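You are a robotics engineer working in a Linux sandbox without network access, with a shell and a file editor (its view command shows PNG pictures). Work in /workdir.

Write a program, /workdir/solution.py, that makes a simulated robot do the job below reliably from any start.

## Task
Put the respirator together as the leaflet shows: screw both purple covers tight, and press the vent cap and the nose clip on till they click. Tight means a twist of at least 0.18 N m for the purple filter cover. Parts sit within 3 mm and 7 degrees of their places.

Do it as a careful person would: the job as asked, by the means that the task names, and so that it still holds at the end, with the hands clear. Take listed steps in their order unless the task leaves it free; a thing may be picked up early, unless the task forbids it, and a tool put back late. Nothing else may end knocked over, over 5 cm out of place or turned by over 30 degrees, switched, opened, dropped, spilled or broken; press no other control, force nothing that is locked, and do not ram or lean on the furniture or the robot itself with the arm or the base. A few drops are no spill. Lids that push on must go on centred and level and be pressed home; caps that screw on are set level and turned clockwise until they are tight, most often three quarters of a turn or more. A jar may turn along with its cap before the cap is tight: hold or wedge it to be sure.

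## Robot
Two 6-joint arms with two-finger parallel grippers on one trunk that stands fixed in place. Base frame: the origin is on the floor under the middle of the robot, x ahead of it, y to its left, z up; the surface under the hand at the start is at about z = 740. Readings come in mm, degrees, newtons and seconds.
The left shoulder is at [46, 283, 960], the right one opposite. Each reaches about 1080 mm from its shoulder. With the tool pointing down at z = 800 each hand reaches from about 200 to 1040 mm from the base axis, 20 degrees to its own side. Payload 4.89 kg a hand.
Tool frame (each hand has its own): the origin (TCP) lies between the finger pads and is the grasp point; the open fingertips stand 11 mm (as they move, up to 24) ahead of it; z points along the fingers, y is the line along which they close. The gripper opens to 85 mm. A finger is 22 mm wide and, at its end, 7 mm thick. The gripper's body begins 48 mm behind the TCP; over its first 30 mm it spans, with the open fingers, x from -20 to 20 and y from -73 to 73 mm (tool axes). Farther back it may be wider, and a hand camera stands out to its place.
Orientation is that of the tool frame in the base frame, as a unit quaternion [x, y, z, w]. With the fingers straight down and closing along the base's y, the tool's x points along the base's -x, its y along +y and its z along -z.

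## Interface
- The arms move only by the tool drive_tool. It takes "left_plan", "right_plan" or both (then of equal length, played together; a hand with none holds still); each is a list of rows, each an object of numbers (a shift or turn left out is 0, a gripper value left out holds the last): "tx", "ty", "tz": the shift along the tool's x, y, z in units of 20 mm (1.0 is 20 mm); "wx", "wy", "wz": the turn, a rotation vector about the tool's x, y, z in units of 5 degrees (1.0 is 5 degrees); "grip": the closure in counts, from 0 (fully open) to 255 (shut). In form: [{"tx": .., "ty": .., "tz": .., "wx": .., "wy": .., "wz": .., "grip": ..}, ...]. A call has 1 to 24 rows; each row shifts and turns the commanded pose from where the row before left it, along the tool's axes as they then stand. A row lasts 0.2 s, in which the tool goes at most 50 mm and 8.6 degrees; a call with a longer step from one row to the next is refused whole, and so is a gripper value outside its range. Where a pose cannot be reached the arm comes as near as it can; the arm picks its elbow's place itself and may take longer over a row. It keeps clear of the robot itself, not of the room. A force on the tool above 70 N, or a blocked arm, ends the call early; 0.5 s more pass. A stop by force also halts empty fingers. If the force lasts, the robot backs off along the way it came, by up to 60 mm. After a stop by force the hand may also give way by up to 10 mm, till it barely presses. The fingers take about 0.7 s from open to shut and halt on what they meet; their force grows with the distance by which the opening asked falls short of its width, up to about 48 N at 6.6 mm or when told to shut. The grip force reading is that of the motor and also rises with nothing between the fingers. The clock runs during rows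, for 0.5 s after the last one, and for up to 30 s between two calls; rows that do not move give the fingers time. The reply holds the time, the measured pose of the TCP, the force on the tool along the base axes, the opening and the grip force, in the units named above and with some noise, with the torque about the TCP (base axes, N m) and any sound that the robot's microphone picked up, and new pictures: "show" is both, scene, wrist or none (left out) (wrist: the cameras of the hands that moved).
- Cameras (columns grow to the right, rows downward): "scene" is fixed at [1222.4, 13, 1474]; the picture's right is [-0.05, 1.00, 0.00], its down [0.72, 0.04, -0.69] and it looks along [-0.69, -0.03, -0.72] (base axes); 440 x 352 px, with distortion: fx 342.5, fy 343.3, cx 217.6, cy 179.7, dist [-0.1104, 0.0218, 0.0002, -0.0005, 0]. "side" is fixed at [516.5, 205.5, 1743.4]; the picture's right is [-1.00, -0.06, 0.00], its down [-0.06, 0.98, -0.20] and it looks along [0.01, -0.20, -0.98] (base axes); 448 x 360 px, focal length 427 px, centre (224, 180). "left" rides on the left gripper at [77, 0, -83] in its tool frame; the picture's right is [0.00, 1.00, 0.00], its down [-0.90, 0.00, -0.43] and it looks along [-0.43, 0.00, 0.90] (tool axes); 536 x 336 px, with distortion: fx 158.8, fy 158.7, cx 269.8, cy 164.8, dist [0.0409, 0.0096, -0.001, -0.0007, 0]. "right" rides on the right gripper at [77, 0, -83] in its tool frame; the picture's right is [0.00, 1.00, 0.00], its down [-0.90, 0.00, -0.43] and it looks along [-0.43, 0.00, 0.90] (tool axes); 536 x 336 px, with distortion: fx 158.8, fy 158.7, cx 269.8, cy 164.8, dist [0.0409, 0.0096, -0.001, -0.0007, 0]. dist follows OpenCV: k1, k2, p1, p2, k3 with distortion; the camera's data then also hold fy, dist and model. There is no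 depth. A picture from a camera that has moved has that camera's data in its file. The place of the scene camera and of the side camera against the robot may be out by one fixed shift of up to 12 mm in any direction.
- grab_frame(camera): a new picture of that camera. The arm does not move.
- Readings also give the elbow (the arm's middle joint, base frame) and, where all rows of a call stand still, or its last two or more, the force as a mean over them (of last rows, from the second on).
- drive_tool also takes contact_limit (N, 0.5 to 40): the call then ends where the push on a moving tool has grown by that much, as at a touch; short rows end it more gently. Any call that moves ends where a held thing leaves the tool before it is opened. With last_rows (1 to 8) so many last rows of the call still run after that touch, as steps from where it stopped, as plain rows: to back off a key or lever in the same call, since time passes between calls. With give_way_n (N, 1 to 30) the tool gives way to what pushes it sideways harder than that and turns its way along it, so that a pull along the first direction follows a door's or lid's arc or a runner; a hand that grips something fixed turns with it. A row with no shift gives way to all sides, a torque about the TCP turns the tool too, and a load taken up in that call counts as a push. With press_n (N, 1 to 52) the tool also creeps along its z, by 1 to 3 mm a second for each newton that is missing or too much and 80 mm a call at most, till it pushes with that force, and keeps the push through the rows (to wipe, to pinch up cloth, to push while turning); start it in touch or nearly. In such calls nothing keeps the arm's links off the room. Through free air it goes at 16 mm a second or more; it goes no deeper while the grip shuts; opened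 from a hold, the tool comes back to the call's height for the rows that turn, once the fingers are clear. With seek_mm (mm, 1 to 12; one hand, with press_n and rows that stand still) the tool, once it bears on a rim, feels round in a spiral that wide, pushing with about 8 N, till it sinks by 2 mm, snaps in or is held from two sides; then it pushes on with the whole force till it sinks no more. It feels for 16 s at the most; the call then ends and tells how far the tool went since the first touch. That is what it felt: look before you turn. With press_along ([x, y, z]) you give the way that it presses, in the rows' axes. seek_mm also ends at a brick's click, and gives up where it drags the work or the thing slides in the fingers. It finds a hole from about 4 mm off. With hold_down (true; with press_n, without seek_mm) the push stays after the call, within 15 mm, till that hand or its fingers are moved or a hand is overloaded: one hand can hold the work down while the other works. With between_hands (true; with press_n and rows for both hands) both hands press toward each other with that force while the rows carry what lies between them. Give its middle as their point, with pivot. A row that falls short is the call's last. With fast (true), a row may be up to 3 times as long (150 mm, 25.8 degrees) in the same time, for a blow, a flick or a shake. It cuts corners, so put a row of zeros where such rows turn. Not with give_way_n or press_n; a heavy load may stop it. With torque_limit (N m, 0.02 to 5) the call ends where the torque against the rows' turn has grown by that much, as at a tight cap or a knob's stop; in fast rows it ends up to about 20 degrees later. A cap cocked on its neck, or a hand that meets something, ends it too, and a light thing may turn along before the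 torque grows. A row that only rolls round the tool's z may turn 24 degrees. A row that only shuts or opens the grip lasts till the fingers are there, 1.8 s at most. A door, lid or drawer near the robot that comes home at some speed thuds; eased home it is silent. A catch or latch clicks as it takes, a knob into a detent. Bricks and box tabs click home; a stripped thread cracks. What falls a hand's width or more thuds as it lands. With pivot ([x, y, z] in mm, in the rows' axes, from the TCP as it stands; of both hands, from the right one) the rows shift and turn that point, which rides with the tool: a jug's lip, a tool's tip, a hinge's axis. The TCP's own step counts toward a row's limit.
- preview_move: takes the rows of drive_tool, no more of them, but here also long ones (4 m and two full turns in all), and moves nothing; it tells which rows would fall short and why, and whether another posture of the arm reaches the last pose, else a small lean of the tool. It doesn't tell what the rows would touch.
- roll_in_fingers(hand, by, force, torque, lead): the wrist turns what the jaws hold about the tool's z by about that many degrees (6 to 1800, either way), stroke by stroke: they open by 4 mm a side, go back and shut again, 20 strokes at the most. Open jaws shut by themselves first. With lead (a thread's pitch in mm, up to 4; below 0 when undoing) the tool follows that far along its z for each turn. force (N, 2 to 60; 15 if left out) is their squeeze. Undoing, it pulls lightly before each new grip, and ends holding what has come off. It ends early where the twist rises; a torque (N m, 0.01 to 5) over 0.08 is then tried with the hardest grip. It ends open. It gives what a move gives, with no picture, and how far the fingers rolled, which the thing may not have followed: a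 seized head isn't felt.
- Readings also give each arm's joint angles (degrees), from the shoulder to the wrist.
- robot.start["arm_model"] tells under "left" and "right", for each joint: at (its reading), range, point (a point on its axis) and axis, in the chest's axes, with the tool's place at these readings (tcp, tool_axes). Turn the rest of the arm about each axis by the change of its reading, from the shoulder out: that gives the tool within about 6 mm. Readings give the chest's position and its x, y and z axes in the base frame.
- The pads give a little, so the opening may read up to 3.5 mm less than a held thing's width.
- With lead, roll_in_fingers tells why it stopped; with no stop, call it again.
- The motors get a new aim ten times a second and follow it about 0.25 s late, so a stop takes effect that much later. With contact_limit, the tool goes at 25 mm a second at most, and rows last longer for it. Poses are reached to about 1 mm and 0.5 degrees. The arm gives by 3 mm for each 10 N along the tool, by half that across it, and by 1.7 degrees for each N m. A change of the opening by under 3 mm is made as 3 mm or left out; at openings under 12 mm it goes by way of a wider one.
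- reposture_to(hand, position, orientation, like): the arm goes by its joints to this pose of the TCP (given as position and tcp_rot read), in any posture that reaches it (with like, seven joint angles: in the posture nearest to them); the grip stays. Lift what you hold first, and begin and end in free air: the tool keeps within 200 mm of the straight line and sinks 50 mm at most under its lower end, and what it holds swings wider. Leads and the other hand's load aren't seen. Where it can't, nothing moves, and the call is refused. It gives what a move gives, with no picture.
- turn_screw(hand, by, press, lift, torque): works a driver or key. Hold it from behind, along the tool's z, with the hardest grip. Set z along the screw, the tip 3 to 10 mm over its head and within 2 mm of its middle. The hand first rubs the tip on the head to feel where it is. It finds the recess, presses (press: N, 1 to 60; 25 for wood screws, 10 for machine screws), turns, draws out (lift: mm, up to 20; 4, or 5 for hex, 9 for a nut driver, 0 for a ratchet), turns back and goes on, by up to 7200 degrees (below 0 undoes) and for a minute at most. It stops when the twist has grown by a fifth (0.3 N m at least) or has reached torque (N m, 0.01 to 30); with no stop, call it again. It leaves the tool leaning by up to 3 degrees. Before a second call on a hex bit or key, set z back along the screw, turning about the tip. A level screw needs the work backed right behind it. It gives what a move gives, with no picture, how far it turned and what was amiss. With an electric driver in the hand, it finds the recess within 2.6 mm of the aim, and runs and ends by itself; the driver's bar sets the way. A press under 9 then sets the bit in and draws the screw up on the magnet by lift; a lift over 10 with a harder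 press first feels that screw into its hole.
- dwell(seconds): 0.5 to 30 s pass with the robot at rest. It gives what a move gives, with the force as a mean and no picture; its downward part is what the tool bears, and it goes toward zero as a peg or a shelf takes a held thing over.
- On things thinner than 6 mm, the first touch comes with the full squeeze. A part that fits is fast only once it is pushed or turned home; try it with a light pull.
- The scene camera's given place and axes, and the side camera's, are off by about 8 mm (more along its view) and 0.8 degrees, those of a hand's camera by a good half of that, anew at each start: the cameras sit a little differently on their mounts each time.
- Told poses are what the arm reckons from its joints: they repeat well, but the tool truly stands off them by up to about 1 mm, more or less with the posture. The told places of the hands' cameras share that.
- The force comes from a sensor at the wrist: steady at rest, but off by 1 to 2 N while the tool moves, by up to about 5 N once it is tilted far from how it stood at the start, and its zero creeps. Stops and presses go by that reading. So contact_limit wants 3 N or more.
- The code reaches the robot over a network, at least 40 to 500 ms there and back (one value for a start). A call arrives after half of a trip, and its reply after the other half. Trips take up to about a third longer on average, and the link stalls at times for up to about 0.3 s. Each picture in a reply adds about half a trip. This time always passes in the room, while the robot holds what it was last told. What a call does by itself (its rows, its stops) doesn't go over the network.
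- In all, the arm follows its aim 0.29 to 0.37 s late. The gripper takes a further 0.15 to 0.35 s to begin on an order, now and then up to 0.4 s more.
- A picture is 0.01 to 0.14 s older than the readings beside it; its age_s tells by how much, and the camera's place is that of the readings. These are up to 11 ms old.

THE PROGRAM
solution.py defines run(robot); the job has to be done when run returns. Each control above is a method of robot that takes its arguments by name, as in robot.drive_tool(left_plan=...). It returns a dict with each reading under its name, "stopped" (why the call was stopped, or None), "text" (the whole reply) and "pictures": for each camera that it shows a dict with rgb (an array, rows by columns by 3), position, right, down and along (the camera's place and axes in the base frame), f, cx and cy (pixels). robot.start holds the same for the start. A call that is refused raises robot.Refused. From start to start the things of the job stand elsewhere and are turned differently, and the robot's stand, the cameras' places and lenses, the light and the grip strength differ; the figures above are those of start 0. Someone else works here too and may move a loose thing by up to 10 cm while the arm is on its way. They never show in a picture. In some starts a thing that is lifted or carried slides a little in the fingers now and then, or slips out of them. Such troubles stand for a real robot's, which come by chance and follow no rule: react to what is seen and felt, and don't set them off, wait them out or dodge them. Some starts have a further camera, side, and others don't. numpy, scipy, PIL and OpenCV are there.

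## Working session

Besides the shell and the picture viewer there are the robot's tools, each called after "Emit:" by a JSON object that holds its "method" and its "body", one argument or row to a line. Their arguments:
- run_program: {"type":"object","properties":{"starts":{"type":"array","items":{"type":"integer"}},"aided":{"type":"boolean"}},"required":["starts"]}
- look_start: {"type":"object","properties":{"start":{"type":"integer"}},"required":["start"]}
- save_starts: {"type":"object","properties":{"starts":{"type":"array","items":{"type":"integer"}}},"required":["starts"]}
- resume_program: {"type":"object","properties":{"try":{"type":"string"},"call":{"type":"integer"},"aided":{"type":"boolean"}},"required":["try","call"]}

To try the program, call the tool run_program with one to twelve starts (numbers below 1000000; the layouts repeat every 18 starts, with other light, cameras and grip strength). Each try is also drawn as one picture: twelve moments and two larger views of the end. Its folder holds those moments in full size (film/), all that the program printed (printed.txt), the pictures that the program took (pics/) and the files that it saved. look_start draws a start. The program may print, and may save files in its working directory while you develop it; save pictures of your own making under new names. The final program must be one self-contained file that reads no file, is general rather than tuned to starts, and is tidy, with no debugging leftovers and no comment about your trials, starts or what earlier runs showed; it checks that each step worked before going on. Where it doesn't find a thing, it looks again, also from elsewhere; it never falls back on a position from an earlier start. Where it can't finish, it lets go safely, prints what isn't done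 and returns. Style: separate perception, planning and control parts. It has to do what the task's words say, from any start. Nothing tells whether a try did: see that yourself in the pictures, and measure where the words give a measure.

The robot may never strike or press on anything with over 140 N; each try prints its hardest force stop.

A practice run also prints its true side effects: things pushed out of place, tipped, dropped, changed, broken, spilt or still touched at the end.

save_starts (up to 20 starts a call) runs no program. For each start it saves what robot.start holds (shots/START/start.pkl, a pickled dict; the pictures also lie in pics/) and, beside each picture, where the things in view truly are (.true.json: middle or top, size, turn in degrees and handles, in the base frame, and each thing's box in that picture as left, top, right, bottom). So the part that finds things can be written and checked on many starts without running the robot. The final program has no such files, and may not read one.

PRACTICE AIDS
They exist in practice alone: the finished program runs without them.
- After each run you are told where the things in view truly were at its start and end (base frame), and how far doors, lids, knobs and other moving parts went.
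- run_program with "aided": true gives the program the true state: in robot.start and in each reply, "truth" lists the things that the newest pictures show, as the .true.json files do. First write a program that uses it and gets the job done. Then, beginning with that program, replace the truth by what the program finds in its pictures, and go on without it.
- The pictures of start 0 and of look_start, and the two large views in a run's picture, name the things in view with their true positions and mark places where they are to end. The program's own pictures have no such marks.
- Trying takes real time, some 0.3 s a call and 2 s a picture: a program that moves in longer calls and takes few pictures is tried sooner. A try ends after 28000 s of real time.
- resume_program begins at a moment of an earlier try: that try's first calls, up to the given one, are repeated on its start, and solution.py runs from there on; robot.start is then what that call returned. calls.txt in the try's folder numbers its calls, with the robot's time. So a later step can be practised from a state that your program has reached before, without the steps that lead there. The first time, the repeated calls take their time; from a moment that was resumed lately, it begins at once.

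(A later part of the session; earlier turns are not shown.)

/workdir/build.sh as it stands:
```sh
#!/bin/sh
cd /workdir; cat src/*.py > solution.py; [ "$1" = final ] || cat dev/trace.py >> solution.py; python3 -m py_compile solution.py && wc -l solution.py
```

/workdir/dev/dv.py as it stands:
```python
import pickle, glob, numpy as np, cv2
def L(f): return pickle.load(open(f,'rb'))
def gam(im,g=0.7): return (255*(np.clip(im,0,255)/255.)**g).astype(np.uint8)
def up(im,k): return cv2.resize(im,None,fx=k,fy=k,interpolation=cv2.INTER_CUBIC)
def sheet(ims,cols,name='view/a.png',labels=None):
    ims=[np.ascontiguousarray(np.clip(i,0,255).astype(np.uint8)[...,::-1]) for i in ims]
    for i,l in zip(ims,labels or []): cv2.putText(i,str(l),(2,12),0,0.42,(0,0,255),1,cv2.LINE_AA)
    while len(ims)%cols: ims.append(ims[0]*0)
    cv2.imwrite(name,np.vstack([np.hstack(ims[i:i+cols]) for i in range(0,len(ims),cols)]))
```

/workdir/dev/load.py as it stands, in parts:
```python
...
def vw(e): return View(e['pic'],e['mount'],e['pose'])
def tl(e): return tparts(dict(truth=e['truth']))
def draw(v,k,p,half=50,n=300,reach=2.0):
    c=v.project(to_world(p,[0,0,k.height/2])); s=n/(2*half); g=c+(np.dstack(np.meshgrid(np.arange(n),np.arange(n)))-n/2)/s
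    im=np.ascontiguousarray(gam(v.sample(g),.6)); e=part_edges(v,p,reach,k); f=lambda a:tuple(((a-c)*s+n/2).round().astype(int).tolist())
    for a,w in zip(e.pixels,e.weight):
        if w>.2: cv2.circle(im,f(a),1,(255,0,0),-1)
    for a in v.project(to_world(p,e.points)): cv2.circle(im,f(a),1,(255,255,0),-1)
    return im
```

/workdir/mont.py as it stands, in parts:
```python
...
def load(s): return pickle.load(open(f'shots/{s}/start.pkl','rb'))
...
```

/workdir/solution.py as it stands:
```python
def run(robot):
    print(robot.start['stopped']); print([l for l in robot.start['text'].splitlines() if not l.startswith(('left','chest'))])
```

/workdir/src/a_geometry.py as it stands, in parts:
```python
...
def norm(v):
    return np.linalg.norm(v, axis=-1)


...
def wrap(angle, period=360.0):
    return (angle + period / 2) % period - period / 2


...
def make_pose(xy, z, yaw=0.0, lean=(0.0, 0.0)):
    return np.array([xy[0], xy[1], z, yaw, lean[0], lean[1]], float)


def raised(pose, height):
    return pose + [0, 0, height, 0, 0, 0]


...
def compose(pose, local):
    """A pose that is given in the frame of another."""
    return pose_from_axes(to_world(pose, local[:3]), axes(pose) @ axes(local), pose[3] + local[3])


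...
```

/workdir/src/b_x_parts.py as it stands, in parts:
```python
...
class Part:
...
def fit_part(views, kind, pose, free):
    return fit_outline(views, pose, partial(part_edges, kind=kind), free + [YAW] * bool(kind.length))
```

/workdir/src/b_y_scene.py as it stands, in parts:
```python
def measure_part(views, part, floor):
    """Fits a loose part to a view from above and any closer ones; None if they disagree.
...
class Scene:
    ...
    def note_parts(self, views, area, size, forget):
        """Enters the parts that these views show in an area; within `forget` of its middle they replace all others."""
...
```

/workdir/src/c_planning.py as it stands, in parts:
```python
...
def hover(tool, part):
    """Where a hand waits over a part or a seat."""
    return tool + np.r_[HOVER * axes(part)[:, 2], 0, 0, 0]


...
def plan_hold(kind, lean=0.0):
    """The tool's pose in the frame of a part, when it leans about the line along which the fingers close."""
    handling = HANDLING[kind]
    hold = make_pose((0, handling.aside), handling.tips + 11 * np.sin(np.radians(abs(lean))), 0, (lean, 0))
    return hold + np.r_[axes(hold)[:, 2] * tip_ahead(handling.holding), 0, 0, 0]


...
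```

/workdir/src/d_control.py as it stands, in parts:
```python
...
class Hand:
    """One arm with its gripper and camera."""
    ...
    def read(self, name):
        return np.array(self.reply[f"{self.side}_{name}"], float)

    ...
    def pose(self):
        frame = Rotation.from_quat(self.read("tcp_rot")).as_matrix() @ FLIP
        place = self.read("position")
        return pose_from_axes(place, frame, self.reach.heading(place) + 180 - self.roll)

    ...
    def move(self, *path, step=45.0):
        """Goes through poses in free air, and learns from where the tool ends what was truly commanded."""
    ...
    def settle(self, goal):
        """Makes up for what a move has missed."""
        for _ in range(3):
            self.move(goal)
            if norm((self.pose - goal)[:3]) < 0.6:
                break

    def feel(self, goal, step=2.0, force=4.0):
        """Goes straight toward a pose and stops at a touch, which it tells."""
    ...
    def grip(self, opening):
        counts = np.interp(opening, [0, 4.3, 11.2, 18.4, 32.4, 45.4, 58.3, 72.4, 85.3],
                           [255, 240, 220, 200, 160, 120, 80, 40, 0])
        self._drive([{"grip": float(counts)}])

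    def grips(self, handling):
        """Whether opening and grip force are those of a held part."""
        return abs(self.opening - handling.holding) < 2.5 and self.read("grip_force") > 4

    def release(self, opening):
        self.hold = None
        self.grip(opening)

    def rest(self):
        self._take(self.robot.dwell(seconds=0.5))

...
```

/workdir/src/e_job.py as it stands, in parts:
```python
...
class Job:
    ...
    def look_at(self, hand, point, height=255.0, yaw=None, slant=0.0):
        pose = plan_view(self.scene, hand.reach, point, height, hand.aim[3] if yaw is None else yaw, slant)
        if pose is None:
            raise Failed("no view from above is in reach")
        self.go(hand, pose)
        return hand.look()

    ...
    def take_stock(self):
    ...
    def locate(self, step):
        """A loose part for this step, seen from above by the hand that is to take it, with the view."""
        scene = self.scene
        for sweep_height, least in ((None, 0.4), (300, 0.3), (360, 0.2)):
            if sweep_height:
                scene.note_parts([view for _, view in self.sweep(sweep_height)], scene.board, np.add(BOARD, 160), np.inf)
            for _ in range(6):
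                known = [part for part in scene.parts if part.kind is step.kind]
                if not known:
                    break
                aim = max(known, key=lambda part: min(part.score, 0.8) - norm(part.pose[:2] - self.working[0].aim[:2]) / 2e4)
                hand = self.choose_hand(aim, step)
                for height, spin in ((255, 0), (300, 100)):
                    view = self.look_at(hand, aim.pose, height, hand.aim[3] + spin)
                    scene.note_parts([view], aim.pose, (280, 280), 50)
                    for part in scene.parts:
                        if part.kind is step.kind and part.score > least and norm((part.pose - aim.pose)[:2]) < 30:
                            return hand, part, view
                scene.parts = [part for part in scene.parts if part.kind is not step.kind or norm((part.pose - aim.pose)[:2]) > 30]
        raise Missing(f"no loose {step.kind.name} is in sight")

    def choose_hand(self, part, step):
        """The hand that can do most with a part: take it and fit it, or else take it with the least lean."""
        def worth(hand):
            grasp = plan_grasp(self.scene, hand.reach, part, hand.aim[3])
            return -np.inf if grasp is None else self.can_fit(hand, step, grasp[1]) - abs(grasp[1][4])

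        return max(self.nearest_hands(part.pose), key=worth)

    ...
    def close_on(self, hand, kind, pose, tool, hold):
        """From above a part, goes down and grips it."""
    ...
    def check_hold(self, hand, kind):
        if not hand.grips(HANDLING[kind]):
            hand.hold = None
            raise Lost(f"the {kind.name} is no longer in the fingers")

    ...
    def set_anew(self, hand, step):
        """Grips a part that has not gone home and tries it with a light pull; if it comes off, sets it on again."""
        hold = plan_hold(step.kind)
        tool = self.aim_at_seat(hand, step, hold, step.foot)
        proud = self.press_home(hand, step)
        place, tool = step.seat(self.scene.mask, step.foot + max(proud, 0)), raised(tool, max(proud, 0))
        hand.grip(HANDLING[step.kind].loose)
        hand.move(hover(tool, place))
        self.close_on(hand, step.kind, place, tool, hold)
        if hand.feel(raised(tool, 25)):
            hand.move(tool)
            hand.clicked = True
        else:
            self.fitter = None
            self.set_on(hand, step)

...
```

Emit:
{"method": "resume_program", "body": {
  "try": "024_start53",
  "call": 142,
  "aided": true
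}}

```text
start 53: the program ran to its end; ended at 230 s after 0 calls; force stops 1, the hardest at 70 N; side effects: resp valve1 is still touched; picture: runs/026_start53/film.png
truly, at the start (base frame, mm): respirator mask middle [752.0, -2.0, 789.0], turned -135.0 degrees; blue valve disc middle [649.0, 127.0, 754.0], turned 143.0 degrees; blue valve disc middle [576.0, -168.0, 754.0], turned -60.0 degrees; blue valve disc middle [502.0, -184.0, 754.0], turned 103.0 degrees; orange sealing ring middle [755.0, 206.0, 759.0], turned -135.0 degrees; grey filter cartridge middle [875.0, 342.0, 762.0], turned -163.0 degrees; white filter disc middle [851.0, 245.0, 759.0], turned -135.0 degrees; orange sealing ring middle [543.0, -6.0, 759.0], turned -135.0 degrees; grey filter cartridge middle [629.0, -120.0, 762.0], turned -158.0 degrees; white filter disc middle [504.0, -101.0, 759.0], turned -135.0 degrees; purple filter cover middle [945.0, 112.0, 769.0], turned -158.0 degrees; purple filter cover middle [548.0, -252.0, 769.0], turned -46.0 degrees; silver vent cap middle [840.0, 123.0, 759.0], turned -68.0 degrees; yellow nose clip middle [436.0, -127.0, 755.0], turned -90.0 degrees; leaflet middle [880.0, -240.0, 873.0], turned -139.0 degrees; teal project board middle [716.0, 33.0, 748.0], turned -135.0 degrees
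truly, at the end (base frame, mm): respirator mask middle [752.0, -2.0, 788.0], turned -135.0 degrees; blue valve disc middle [719.0, -34.0, 821.0], turned 140.0 degrees; blue valve disc middle [785.0, 30.0, 827.0], turned -55.0 degrees; blue valve disc middle [502.0, -184.0, 754.0], turned 103.0 degrees; orange sealing ring middle [755.0, 206.0, 759.0], turned -135.0 degrees; grey filter cartridge middle [875.0, 342.0, 762.0], turned -163.0 degrees; white filter disc middle [851.0, 245.0, 759.0], turned -135.0 degrees; orange sealing ring middle [543.0, -6.0, 759.0], turned -135.0 degrees; grey filter cartridge middle [629.0, -120.0, 762.0], turned -158.0 degrees; white filter disc middle [504.0, -101.0, 759.0], turned -135.0 degrees; purple filter cover middle [945.0, 112.0, 769.0], turned -158.0 degrees; purple filter cover middle [548.0, -252.0, 769.0], turned -46.0 degrees; silver vent cap middle [840.0, 123.0, 759.0], turned -68.0 degrees; yellow nose clip middle [436.0, -127.0, 755.0], turned -90.0 degrees; teal project board middle [716.0, 33.0, 748.0], turned -135.0 degrees; leaflet middle [880.0, -240.0, 873.0], turned -139.0 degrees
stopped in row 10 (right hand): the force on the tool passed its limit at 70 N (the readings are from after the stop); the commanded pose is now the measured one
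['time: 230.4', 'right_position: [785.5, 30.2, 846.7]', 'right_tcp_rot: [0.001, 1.0, 0.0, -0.001]', 'right_ft_force: [-4.7, 0.1, 3.8]', 'right_moment: [0.02, 0.07, 0.01]', 'right_gripper_width: 12.0', 'right_grip_force: 19.0', 'right_joint angles: [22.8, 58.7, 0.0, 44.8, 103.4, 90.0, 22.9]', 'right_elbow: [392.0, -273.0, 1181.0]', "right joints allow a turn about the tool's z of: [150.0, -190.0]", 'stops so far: 1, the hardest at 70 N', 'stopped in row 10 (right hand): the force on the tool passed its limit at 70 N (the readings are from after the stop); the commanded pose is now the measured one']
```

```bash
cd /workdir; python3 - <<'E'
p='src/d_control.py'; s=open(p).read()
a='''        """Whether opening and grip force are those of a held part."""
        return abs(self.opening - handling.holding) < 2.5 and self.read("grip_force") > 4
'''
b='''        """Whether opening and grip force are those of a held part; a single reading of the force may dip."""
        for _ in range(4):
            if abs(self.opening - handling.holding) < 2.5 and self.read("grip_force") > 4:
                return True
            self.rest()
        return False
'''
assert a in s
open(p,'w').write(s.replace(a,b))
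E
./build.sh; cat > dev/t_alarm.py <<'E'
exec(open('dev/load.py').read())
ims=[]
for f in sorted(sum([glob.glob(a+'/data.pkl') for a in sys.argv[1:]],[])):
    d=L(f); log=d['log']
    for i,e in enumerate(log[:-1]):
        if e['tag']=='approach' and log[i+1]['tag'] in('locate','sweep') and e['truth']:
            k=STEPS[e['step']].kind; j=i
            while log[j]['tag']=='approach': j-=1
            v0,v1=vw(log[j]),vw(e)
            t0=min([t_ for kk,t_ in tl(log[j]) if kk is k],key=lambda t:norm(np.array(t['centre'][:2])-e['pose'][:2]))
            ts=[t for kk,t in tl(e) if kk is k]
            t=min(ts,key=lambda t:norm(np.array(t['centre'][:2])-t0['centre'][:2])) if ts else t0
            p=Part(k,make_pose(t0['centre'],749+k.stand,t0['yaw']))
            p.pose=measure_part([v0],p,749)
            (a,sa),(c,sc)=(fit_part([v],k,p.pose,[X,Y]) for v in (v0,v1))
            print(f[5:17],i,k.name,'moved',np.array(t['centre'])-t0['centre'],'tilt',t['tilt'],'above',a[:2]-t0['centre'][:2],sa,'close',c[:2]-t0['centre'][:2],sc)
            ims+= [draw(v0,k,a,50,200),draw(v1,k,c,70,200)]
sheet(ims,8)
E
python3 dev/t_alarm.py "runs/024*"; grep -c seek runs/024*/trace.txt; grep -B3 -A6 "did not close" runs/024_start56/trace.txt | cut -c1-160
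```

```text
1371 solution.py
024_start13/ 69 filter cartridge moved [77.  8.  0.] tilt 0 above [0.09 0.14] [0.9] close [0.09 0.15] [0.]
024_start13/ 93 filter cover moved [0. 0. 0.] tilt 0 above [0.6  0.84] [0.93] close [-0.82  0.28] [0.52]
024_start14/ 85 filter cover moved [0. 0. 0.] tilt 0 above [-0.7   0.14] [0.98] close [-1.27  1.43] [0.58]
024_start30/ 34 valve disc moved [0. 0. 0.] tilt 0 above [0.85 0.39] [1.] close [0.91 0.11] [0.98]
024_start30/ 61 vent cap moved [0. 0. 0.] tilt 0 above [-0.75  0.34] [1.] close [-1.04  0.51] [0.83]
024_start50/ 46 sealing ring moved [0. 0. 0.] tilt 0 above [-0.37  0.67] [0.98] close [-0.48  0.43] [0.92]
024_start52/ 69 filter cartridge moved [62.  4.  0.] tilt 0 above [-0.06 -0.42] [1.] close [ 4.31 -0.27] [0.05]
024_start52/ 88 filter cover moved [0. 0. 0.] tilt 0 above [-0.5  -0.85] [0.87] close [-1.61 -0.43] [0.63]
024_start53/ 74 filter disc moved [0. 0. 0.] tilt 0 above [-0.97  0.69] [1.] close [-0.58  0.37] [0.92]
024_start53/ 86 filter cover moved [0. 0. 0.] tilt 0 above [0.98 1.13] [0.9] close [-0.32  0.66] [0.57]
024_start54/ 64 filter cartridge moved [-24. -47.   0.] tilt 0 above [-0.01 -1.14] [1.] close [-1.68  3.87] [0.07]
024_start55/ 29 valve disc moved [0. 0. 0.] tilt 0 above [ 0.41 -0.03] [1.] close [0.81 0.03] [0.78]
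024_start55/ 62 vent cap moved [0. 0. 0.] tilt 0 above [0.52 0.18] [0.97] close [0.68 0.3 ] [0.93]
024_start55/ 74 filter cartridge moved [-8. 62.  0.] tilt 0 above [0.41 0.07] [1.] close [0.41 0.07] [0.]
024_start56/ 59 vent cap moved [0. 0. 0.] tilt 0 above [-0.83 -0.72] [1.] close [-0.76 -0.46] [0.93]
024_start56/ 76 filter disc moved [0. 0. 0.] tilt 0 above [-0.57 -0.06] [1.] close [ 0.34 -0.38] [0.78]
024_start56/ 83 filter disc moved [0. 0. 0.] tilt 0 above [-1.55  0.37] [1.] close [-1.27  0.21] [0.82]
024_start57/ 39 valve disc moved [  5. -62.   0.] tilt 0 above [-0.74 -1.23] [1.] close [-0.73 -1.22] [0.]
024_start58/ 59 vent cap moved [0. 0. 0.] tilt 0 above [ 0.98 -0.42] [1.] close [ 0.47 -0.53] [0.95]
runs/024_start13/trace.txt:1
runs/024_start14/trace.txt:0
runs/024_start30/trace.txt:2
runs/024_start50/trace.txt:0
runs/024_start51/trace.txt:0
runs/024_start52/trace.txt:0
runs/024_start53/trace.txt:2
runs/024_start54/trace.txt:0
runs/024_start55/trace.txt:0
runs/024_start56/trace.txt:2
runs/024_start57/trace.txt:0
runs/024_start58/trace.txt:0
   aim [748.1  -4.6 853.6 180.   -0.   -0. ]
      feel True [-0.1  0.1  2.1] F [0.2 0.2 0.6]
   proud 0.1 clicked False
  !pick: Failed the fingers did not close on the filter disc
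[79] t=725 pick filter disc right at [ 468.8 -135.6  828.9  184.6    0.1    0. ] hold [ 0.5  0.  22.4  0.   0.   0. ] w=45.5 g=19.9
   aim [683.8 -68.5 865.4 179.9  -0.   -0. ]
      feel True [-0.1 -0.4  4.4] F [-0.7 -0.5  1.8]
   proud -0.1 clicked False
     * 777.1 [] the held thing left the tool; the commanded pose is now the  at [815.3, 210.7, 783.0]
  !pick: Lost the part left the fingers
```

View /workdir/view/a.png

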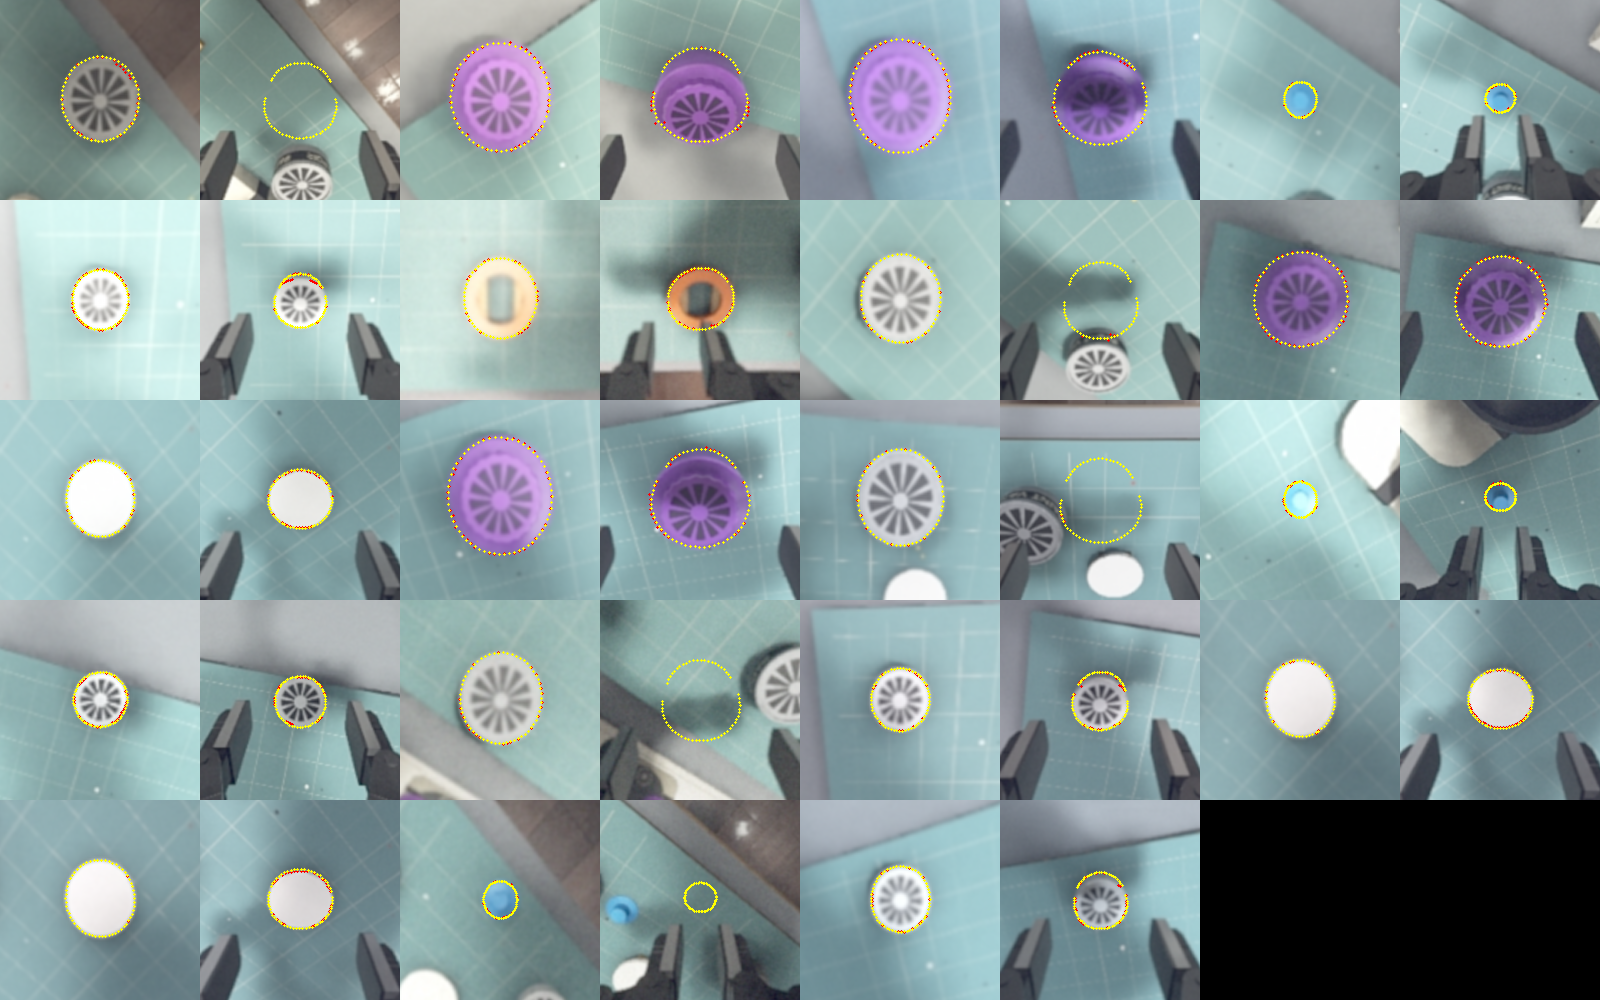

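```bash
cd /workdir; grep -n " 63[3-9]\.\| 64[0-2]\." runs/024_start53/calls.txt; python3 - <<'E'
exec(open('dev/load.py').read())
for s,r in ((53,range(73,78)),(56,range(75,87))):
    d=L(f'runs/024_start{s}/data.pkl')
    for i in r:
        e=d['log'][i]; print(s,i,e['tag'],e['side'],e['time'],e['pose'][:4],e['opening'],e['grip'],[(t['centre'],t['tilt']) for k,t in tl(e) if k is DISC])
E
grep -h "pick filter disc" runs/02[24]*/trace.txt runs/019*/trace.txt | sed 's/.*disc //' | awk '{print}' | cut -c1-100 | sed 's/\[ /[/g; s/  */ /g' | awk '{print $1,$6,$13,$14,$(NF-1),$NF}' | tr '\n' '|'
```

```text
392:392 635.1 s drive_tool
393:393 636.2 s drive_tool
394:394 638.0 s drive_tool
395:395 639.8 s drive_tool
396:396 641.0 s drive_tool
397:397 642.3 s drive_tool
53 73 locate left 625.5 [919.6  245.3  921.   180.23] 0.0 35.0 [([851.0, 245.0, 759.0], 0), ([504.0, -101.0, 759.0], 0)]
53 74 approach left 631.0 [849.7  245.8  830.   184.93] 59.7 0.0 [([851.0, 245.0, 759.0], 0), ([504.0, -101.0, 759.0], 0)]
53 75 locate left 645.7 [918.   251.4  921.   185.04] 60.0 0.0 [([852.0, 243.0, 759.0], 0), ([504.0, -101.0, 759.0], 0)]
53 76 approach left 650.5 [851.1  242.8  829.   185.04] 60.0 0.2 [([852.0, 243.0, 759.0], 0), ([504.0, -101.0, 759.0], 0)]
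53 77 locate_mask left 663.9 [817.5    4.2  951.2  185.04] 45.6 20.7 [([818.0, 4.0, 932.0], 0), ([504.0, -101.0, 759.0], 0)]
56 75 locate left 678.7 [883.9  208.7  921.8  180.11] 0.0 34.7 [([815.0, 210.0, 759.0], 0), ([469.0, -136.0, 759.0], 0)]
56 76 approach left 684.5 [814.5  210.1  829.9  184.81] 60.8 0.1 [([815.0, 210.0, 759.0], 0), ([469.0, -136.0, 759.0], 0)]
56 77 locate right 706.8 [ 536.3  -135.7   919.8   180.23] 0.0 34.4 [([816.0, 210.0, 759.0], 0), ([469.0, -136.0, 759.0], 0)]
56 78 approach right 712.6 [ 469.2  -135.9   829.9   185.16] 59.9 0.1 [([816.0, 210.0, 759.0], 0), ([469.0, -136.0, 759.0], 0)]
56 79 locate_mask right 729.7 [781.5  -31.6  951.9  184.59] 45.5 20.5 [([816.0, 210.0, 759.0], 0), ([782.0, -32.0, 932.0], 0)]
56 80 aim_at_seat right 733.4 [683.8  -69.3  916.4  180.23] 45.5 20.1 [([816.0, 210.0, 759.0], 0), ([684.0, -69.0, 896.0], 0)]
56 81 locate_mask right 753.0 [784.   -36.7  950.7  179.77] 15.7 0.1 [([816.0, 210.0, 759.0], 0), ([684.0, -69.0, 848.0], 0)]
56 82 locate left 763.0 [883.   211.5  920.7  180.23] 60.5 0.0 [([816.0, 210.0, 759.0], 0), ([684.0, -69.0, 848.0], 0)]
56 83 approach left 767.9 [814.8  210.4  829.8  185.04] 60.5 0.1 [([816.0, 210.0, 759.0], 0), ([684.0, -69.0, 848.0], 0)]
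56 84 locate left 783.1 [882.4  215.9  921.   185.04] 60.8 0.1 [([817.0, 206.0, 759.0], 0), ([684.0, -69.0, 848.0], 0)]
56 85 approach left 788.0 [815.8  205.6  829.5  185.04] 60.8 0.0 [([817.0, 206.0, 759.0], 0), ([684.0, -69.0, 848.0], 0)]
56 86 locate_mask left 802.2 [783.3  -29.9  951.3  185.16] 45.2 19.8 [([784.0, -30.0, 932.0], 0), ([684.0, -69.0, 848.0], 0)]
left 135. 0. 0. w=46.0 g=17.3|right 145. 22.9 0. w=45.2 g=1|left 144.7 22.3 0. w=45.2 g=17.8|right 145.1 0. 0. w=45.2 g=1|left 145.1 22. 0. w=45.1 g=16.5|right 144.9 0. 0. w=45.1 g=1|left 145.3 0. 0. w=45.1 g=18.7|right 145.3 22.7 0. w=45.1 g=1|left 144.8 0. 0. w=45.2 g=18.0|right 144.8 0. 0. w=45.2 g=1|left 145. 0. 0. w=45.3 g=17.9|right 184.9 23.1 0. w=45.5 g=16.2|left 145.3 0. 0. w=45.2 g=20.7|right 145.1 0. 0. w=45.2 g=1|left 144.7 0. 0. w=45.1 g=16.1|right 145. 0. 0. w=45.1 g=1|left 144.9 22.5 0. w=45.2 g=18.1|right 144.7 0. 0. w=45.2 g=1|left 164.7 0. 0. w=45.5 g=18.6|right 184.9 0. 0. w=45.5 g=16.6|left 185. 23.1 0. w=45.6 g=20.3|right 185. 22.7 0. w=45.6 g=1|left 214.7 0. 0. w=45.2 g=18.3|right 175. 0. 0. w=45.6 g=1|left 185. 0. 0. w=45.6 g=16.9|right 174.8 0. 0. w=45.6 g=1|left 175. 22.9 0. w=45.5 g=16.9|right 185. 22.7 0. w=45.5 g=2|left 185. 0. 0. w=45.6 g=20.5|right 185. 0. 0. w=45.6 g=1|left 185. 0. 0. w=45.5 g=18.4|right 185. 22.8 0. w=45.5 g=1|left 195.1 0. 0. w=45.7 g=16.4|right 175.2 0. 0. w=45.7 g=1|right 184.6 22.4 0. w=45.5 g=1|left 185. 0. 0. w=45.2 g=20.0|left 274.8 0. 0. w=45.6 g=16.4|right 184.6 22.7 0. w=45.6 g=1|left 185. 22.9 0. w=45.4 g=17.2|right 184.9 0. 0. w=45.4 g=17.7|left 134.8 0. 0. w=46.0 g=17.5|right 135. 0. 0. w=46.0 g=1|left 135. 0. 0. w=46.0 g=16.7|right 135.1 0. 0. w=46.0 g=1|left 315.1 0. 0. w=46.1 g=16.7|right 134.8 0. 0. w=46.1 g=1|left 125.1 0. 0. w=45.3 g=16.8|right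 135.1 0. 0. w=46.0 g=1|left 135.3 0. 0. w=46.0 g=18.4|right 135.1 22.1 0. w=46.0 g=18.3|left 135.1 0. 0. w=46.0 g=17.8|right 135.1 0. 0. w=46.0 g=1|left 134.9 0. 0. w=46.0 g=17.6|right 114.7 0. 0. w=46.0 g=1|right 135. 21.7 0. w=46.0 g=1|left 135. 0. 0. w=46.0 g=17.2|left 135. 21.9 0. w=46.1 g=18.6|right 135.1 0. 0. w=46.1 g=1|left 135.2 0. 0. w=46.0 g=17.9|right 135. 0. 0. w=46.0 g=1|left 315. 22.5 0. w=46.1 g=17.1|right 135. 0. 0. w=46.1 g=1|
```

```bash
cd /workdir; ./build.sh final; cat >> solution.py <<'E'


def run(robot):
    job = Job(robot); job.take_stock(); scene = job.scene; out = []
    for kind, name in ((DISC, 'white'), (RING, 'orange')):
        part = max((p for p in scene.parts if p.kind is kind), key=lambda p: p.pose[0]); hand = job.hands[1]; xy = part.pose[:2]
        hand.grip(HANDLING[kind].wide)
        job.go(hand, make_pose(xy, 830, 180))
        for off in (0, 3, 5, 7, 11, -3, -5, -7, 5, -5, 4, -4, 11, 5)[:14 if kind is DISC else 8]:
            r = robot.grab_frame(camera='left')
            t = min((t for t in r['truth'] if t['name'].startswith(name)), key=lambda t: norm(np.array(t['centre'][:2]) - xy))
            yaw = 180 + wrap(t['yaw'] - 180, 22.5) + off
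            place = make_pose(t['centre'], 757, yaw); hold = plan_hold(kind); tool = compose(place, hold); res = 'ok'
            try:
                hand.move(hover(tool, place)); job.close_on(hand, kind, place, tool, hold); w = hand.opening
                hand.move(hover(tool, place), step=20.0); g = hand.read('grip_force'); job.check_hold(hand, kind)
                back = compose(make_pose(xy, 757.3, yaw), hold); hand.move(raised(back, 5)); hand.settle(back)
            except Failed as e:
                res = str(e)[-22:]; w = g = 0
            hand.release(HANDLING[kind].wide); hand.move(hover(tool, place))
            out.append(f'{name[0]}{off}:{res}/{w}/{g}')
    print(' '.join(out))
E
```

```text
1307 solution.py
```

Emit:
{"method": "run_program", "body": {
  "starts": [53,56,55],
  "aided": true
}}

```text
start 53: the program ran to its end; ended at 485 s after 349 calls; force stops 0; side effects: none; picture: runs/027_start53/film.png
truly, at the start (base frame, mm): respirator mask middle [752.0, -2.0, 789.0], turned -135.0 degrees; blue valve disc middle [649.0, 127.0, 754.0], turned 143.0 degrees; blue valve disc middle [576.0, -168.0, 754.0], turned -60.0 degrees; blue valve disc middle [502.0, -184.0, 754.0], turned 103.0 degrees; orange sealing ring middle [755.0, 206.0, 759.0], turned -135.0 degrees; grey filter cartridge middle [875.0, 342.0, 762.0], turned -163.0 degrees; white filter disc middle [851.0, 245.0, 759.0], turned -135.0 degrees; orange sealing ring middle [543.0, -6.0, 759.0], turned -135.0 degrees; grey filter cartridge middle [629.0, -120.0, 762.0], turned -158.0 degrees; white filter disc middle [504.0, -101.0, 759.0], turned -135.0 degrees; purple filter cover middle [945.0, 112.0, 769.0], turned -158.0 degrees; purple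 filter cover middle [548.0, -252.0, 769.0], turned -46.0 degrees; silver vent cap middle [840.0, 123.0, 759.0], turned -68.0 degrees; yellow nose clip middle [436.0, -127.0, 755.0], turned -90.0 degrees; leaflet middle [880.0, -240.0, 873.0], turned -139.0 degrees; teal project board middle [716.0, 33.0, 748.0], turned -135.0 degrees
truly, at the end (base frame, mm): respirator mask middle [752.0, -2.0, 789.0], turned -135.0 degrees; blue valve disc middle [649.0, 127.0, 754.0], turned 143.0 degrees; blue valve disc middle [576.0, -168.0, 754.0], turned -60.0 degrees; blue valve disc middle [502.0, -184.0, 754.0], turned 103.0 degrees; orange sealing ring middle [757.0, 207.0, 759.0], turned -137.0 degrees; grey filter cartridge middle [875.0, 342.0, 762.0], turned -163.0 degrees; white filter disc middle [850.0, 246.0, 759.0], turned -140.0 degrees; orange sealing ring middle [543.0, -6.0, 759.0], turned -135.0 degrees; grey filter cartridge middle [629.0, -120.0, 762.0], turned -158.0 degrees; white filter disc middle [504.0, -101.0, 759.0], turned -135.0 degrees; purple filter cover middle [945.0, 112.0, 769.0], turned -158.0 degrees; purple filter cover middle [548.0, -252.0, 769.0], turned -46.0 degrees; silver vent cap middle [840.0, 123.0, 759.0], turned -68.0 degrees; yellow nose clip middle [436.0, -127.0, 755.0], turned -90.0 degrees; teal project board middle [716.0, 33.0, 748.0], turned -135.0 degrees; leaflet middle [880.0, -240.0, 873.0], turned -139.0 degrees
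w0:ok/45.9/21.2 w3:ok/45.9/17.2 w5:ok/45.6/16.1 w7:ok/45.6/16.3 w11:ok/45.3/21.2 w-3:ok/45.9/20.2 w-5:ok/45.6/16.6 w-7:ok/45.6/21.1 w5:ok/45.6/16.3 w-5:ok/45.6/16.9 w4:ok/45.9/16.2 w-4: part left the fingers/0/0 w11:ok/45.3/20.8 w5:ok/45.6/16.7 o0:ok/12.3/23.6 o3:ok/12.3/18.5 o5:ok/12.0/18.5 o7:ok/12.0/23.3 o11:ok/12.0/18.2 o-3:ok/12.3/23.8 o-5:ok/12.3/18.5 o-7:ok/12.0/17.9

start 56: the program ran to its end; ended at 513 s after 355 calls; force stops 0; side effects: none; picture: runs/027_start56/film.png
truly, at the start (base frame, mm): respirator mask middle [716.0, -37.0, 789.0], turned -135.0 degrees; blue valve disc middle [875.0, 40.0, 754.0], turned -134.0 degrees; blue valve disc middle [824.0, 3.0, 754.0], turned -4.0 degrees; blue valve disc middle [558.0, -271.0, 754.0], turned -50.0 degrees; orange sealing ring middle [720.0, 171.0, 759.0], turned -135.0 degrees; grey filter cartridge middle [614.0, 153.0, 762.0], turned 62.0 degrees; white filter disc middle [815.0, 210.0, 759.0], turned -135.0 degrees; orange sealing ring middle [508.0, -41.0, 759.0], turned -135.0 degrees; grey filter cartridge middle [658.0, -166.0, 762.0], turned 152.0 degrees; white filter disc middle [469.0, -136.0, 759.0], turned -135.0 degrees; purple filter cover middle [784.0, 101.0, 769.0], turned 62.0 degrees; purple filter cover middle [419.0, -209.0, 769.0], turned -119.0 degrees; silver vent cap middle [985.0, 148.0, 759.0], turned 62.0 degrees; yellow nose clip middle [491.0, 37.0, 755.0], turned 59.0 degrees; teal project board middle [681.0, -2.0, 748.0], turned -135.0 degrees; leaflet middle [960.0, -142.0, 873.0], turned -141.0 degrees
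truly, at the end (base frame, mm): respirator mask middle [716.0, -37.0, 789.0], turned -135.0 degrees; blue valve disc middle [875.0, 40.0, 754.0], turned -134.0 degrees; blue valve disc middle [824.0, 3.0, 754.0], turned -4.0 degrees; blue valve disc middle [558.0, -271.0, 754.0], turned -50.0 degrees; orange sealing ring middle [720.0, 172.0, 759.0], turned -151.0 degrees; grey filter cartridge middle [614.0, 153.0, 762.0], turned 62.0 degrees; white filter disc middle [815.0, 210.0, 759.0], turned -142.0 degrees; orange sealing ring middle [508.0, -41.0, 759.0], turned -135.0 degrees; grey filter cartridge middle [658.0, -166.0, 762.0], turned 152.0 degrees; white filter disc middle [469.0, -136.0, 759.0], turned -135.0 degrees; purple filter cover middle [784.0, 101.0, 769.0], turned 62.0 degrees; purple filter cover middle [419.0, -209.0, 769.0], turned -119.0 degrees; silver vent cap middle [985.0, 148.0, 759.0], turned 62.0 degrees; yellow nose clip middle [491.0, 37.0, 755.0], turned 59.0 degrees; teal project board middle [681.0, -2.0, 748.0], turned -135.0 degrees; leaflet middle [960.0, -142.0, 873.0], turned -141.0 degrees
w0:ok/46.1/20.3 w3:ok/46.1/16.9 w5: part left the fingers/0/0 w7:ok/45.5/16.1 w11: part left the fingers/0/0 w-3:ok/46.1/20.8 w-5:ok/45.5/17.0 w-7:ok/45.5/17.1 w5:ok/45.5/16.6 w-5:ok/45.5/16.6 w4:ok/46.1/16.8 w-4:ok/46.1/20.7 w11:ok/45.2/20.8 w5:ok/45.5/20.9 o0:ok/12.4/16.5 o3:ok/12.4/17.9 o5:ok/12.1/17.2 o7:ok/12.1/17.5 o11:ok/12.1/18.1 o-3:ok/12.4/17.1 o-5:ok/12.4/16.8 o-7:ok/12.1/16.2

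start 55: the program ran to its end; ended at 524 s after 354 calls; force stops 0; side effects: none; picture: runs/027_start55/film.png
truly, at the start (base frame, mm): respirator mask middle [783.0, -42.0, 789.0], turned -115.0 degrees; blue valve disc middle [895.0, 31.0, 754.0], turned -107.0 degrees; blue valve disc middle [454.0, -58.0, 751.0], turned 72.0 degrees; blue valve disc middle [438.0, -153.0, 754.0], turned -154.0 degrees; orange sealing ring middle [755.0, 136.0, 759.0], turned -135.0 degrees; grey filter cartridge middle [639.0, -165.0, 762.0], turned -119.0 degrees; white filter disc middle [851.0, 175.0, 759.0], turned -135.0 degrees; orange sealing ring middle [543.0, -76.0, 759.0], turned -135.0 degrees; grey filter cartridge middle [710.0, -229.0, 762.0], turned 120.0 degrees; white filter disc middle [504.0, -172.0, 759.0], turned -135.0 degrees; purple filter cover middle [890.0, 259.0, 769.0], turned 175.0 degrees; purple filter cover middle [550.0, -320.0, 769.0], turned 10.0 degrees; silver vent cap middle [1018.0, 54.0, 759.0], turned -17.0 degrees; yellow nose clip middle [651.0, 47.0, 755.0], turned -62.0 degrees; leaflet middle [906.0, -268.0, 873.0], turned -134.0 degrees; teal project board middle [716.0, -37.0, 748.0], turned -135.0 degrees
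truly, at the end (base frame, mm): respirator mask middle [783.0, -42.0, 789.0], turned -115.0 degrees; blue valve disc middle [895.0, 31.0, 754.0], turned -107.0 degrees; blue valve disc middle [454.0, -58.0, 751.0], turned 72.0 degrees; blue valve disc middle [438.0, -153.0, 754.0], turned -153.0 degrees; orange sealing ring middle [757.0, 136.0, 759.0], turned -142.0 degrees; grey filter cartridge middle [639.0, -165.0, 762.0], turned -119.0 degrees; white filter disc middle [852.0, 175.0, 759.0], turned -135.0 degrees; orange sealing ring middle [543.0, -76.0, 759.0], turned -135.0 degrees; grey filter cartridge middle [710.0, -229.0, 762.0], turned 120.0 degrees; white filter disc middle [504.0, -172.0, 759.0], turned -135.0 degrees; purple filter cover middle [890.0, 259.0, 769.0], turned 175.0 degrees; purple filter cover middle [550.0, -320.0, 769.0], turned 10.0 degrees; silver vent cap middle [1018.0, 54.0, 759.0], turned -17.0 degrees; yellow nose clip middle [651.0, 47.0, 755.0], turned -62.0 degrees; teal project board middle [716.0, -37.0, 748.0], turned -135.0 degrees; leaflet middle [906.0, -268.0, 873.0], turned -134.0 degrees
w0:ok/46.1/17.7 w3:ok/46.1/18.1 w5:ok/45.7/17.0 w7:ok/45.7/17.0 w11:ok/45.4/16.5 w-3:ok/46.1/17.3 w-5:ok/45.7/16.3 w-7:ok/45.7/16.4 w5:ok/45.7/16.3 w-5:ok/45.7/17.4 w4:ok/45.7/18.0 w-4:ok/46.1/17.6 w11:ok/45.4/17.5 w5:ok/45.7/17.5 o0:ok/12.2/17.6 o3:ok/12.2/17.0 o5:ok/11.9/18.3 o7:ok/11.9/19.5 o11:ok/11.9/20.1 o-3:ok/12.2/19.1 o-5:ok/12.2/17.5 o-7:ok/11.9/19.7
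```

```bash
cd /workdir; python3 - <<'E'
def sub(p,*pairs):
    s=open(p).read()
    for a,b in pairs:
        assert s.count(a)==1,(p,a,s.count(a))
        s=s.replace(a,b)
    open(p,'w').write(s)
sub('src/e_job.py',
 ("if hand.feel(raised(tool, 25)):","if hand.feel(raised(tool, 6), step=0.5, force=3.0):"),
 ('''                hand = self.choose_hand(aim, step)
                for height, spin in ((255, 0), (300, 100)):
                    view = self.look_at(hand, aim.pose, height, hand.aim[3] + spin)
                    scene.note_parts([view], aim.pose, (280, 280), 50)
                    for part in scene.parts:
                        if part.kind is step.kind and part.score > least and norm((part.pose - aim.pose)[:2]) < 30:
                            return hand, part, view
                scene.parts''','''                hand = self.choose_hand(aim, step)
                for height, spin in ((255, 0), (300, 100)):
                    with suppress(Failed):
                        view = self.look_at(hand, aim.pose, height, hand.aim[3] + spin)
                        scene.note_parts([view], aim.pose, (280, 280), 50)
                        for part in scene.parts:
                            if part.kind is step.kind and part.score > least and norm((part.pose - aim.pose)[:2]) < 30:
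                                return hand, part, view
                scene.parts'''))
E
./build.sh; cat >> solution.py <<'E'
from dataclasses import replace
DONE = set()
_set_on, _mf, _screw = Job.set_on, Job.make_fast, Hand.screw
OFF = {0: 3.0, 3: 4.0, 6: 4.0, 7: 5.0, 9: 4.0, 12: 4.0}
def set_on(self, hand, step):
    i = STEPS.index(step)
    if i in OFF and ('o', i) not in DONE:
        DONE.add(('o', i)); hand.hold = hand.hold + [OFF[i], 0, 0, 0, 0, 0]; keep = HANDLING[step.kind]
        HANDLING[step.kind] = replace(keep, guided=False)
        try: return _set_on(self, hand, step)
        finally: HANDLING[step.kind] = keep
    return _set_on(self, hand, step)
Job.set_on = set_on
def screw(self, loose):
    if JOB[1] == 11 and 's' not in DONE:
        DONE.add('s'); return _screw(self, loose, 250)
    return _screw(self, loose)
Hand.screw = screw
_ph = Job.press_home
def press_home(self, hand, step):
    r = _ph(self, hand, step)
    if step.kind is CLIP and 'c' not in DONE: DONE.add('c'); hand.clicked = False
    return r
Job.press_home = press_home
E
```

```text
1372 solution.py
```

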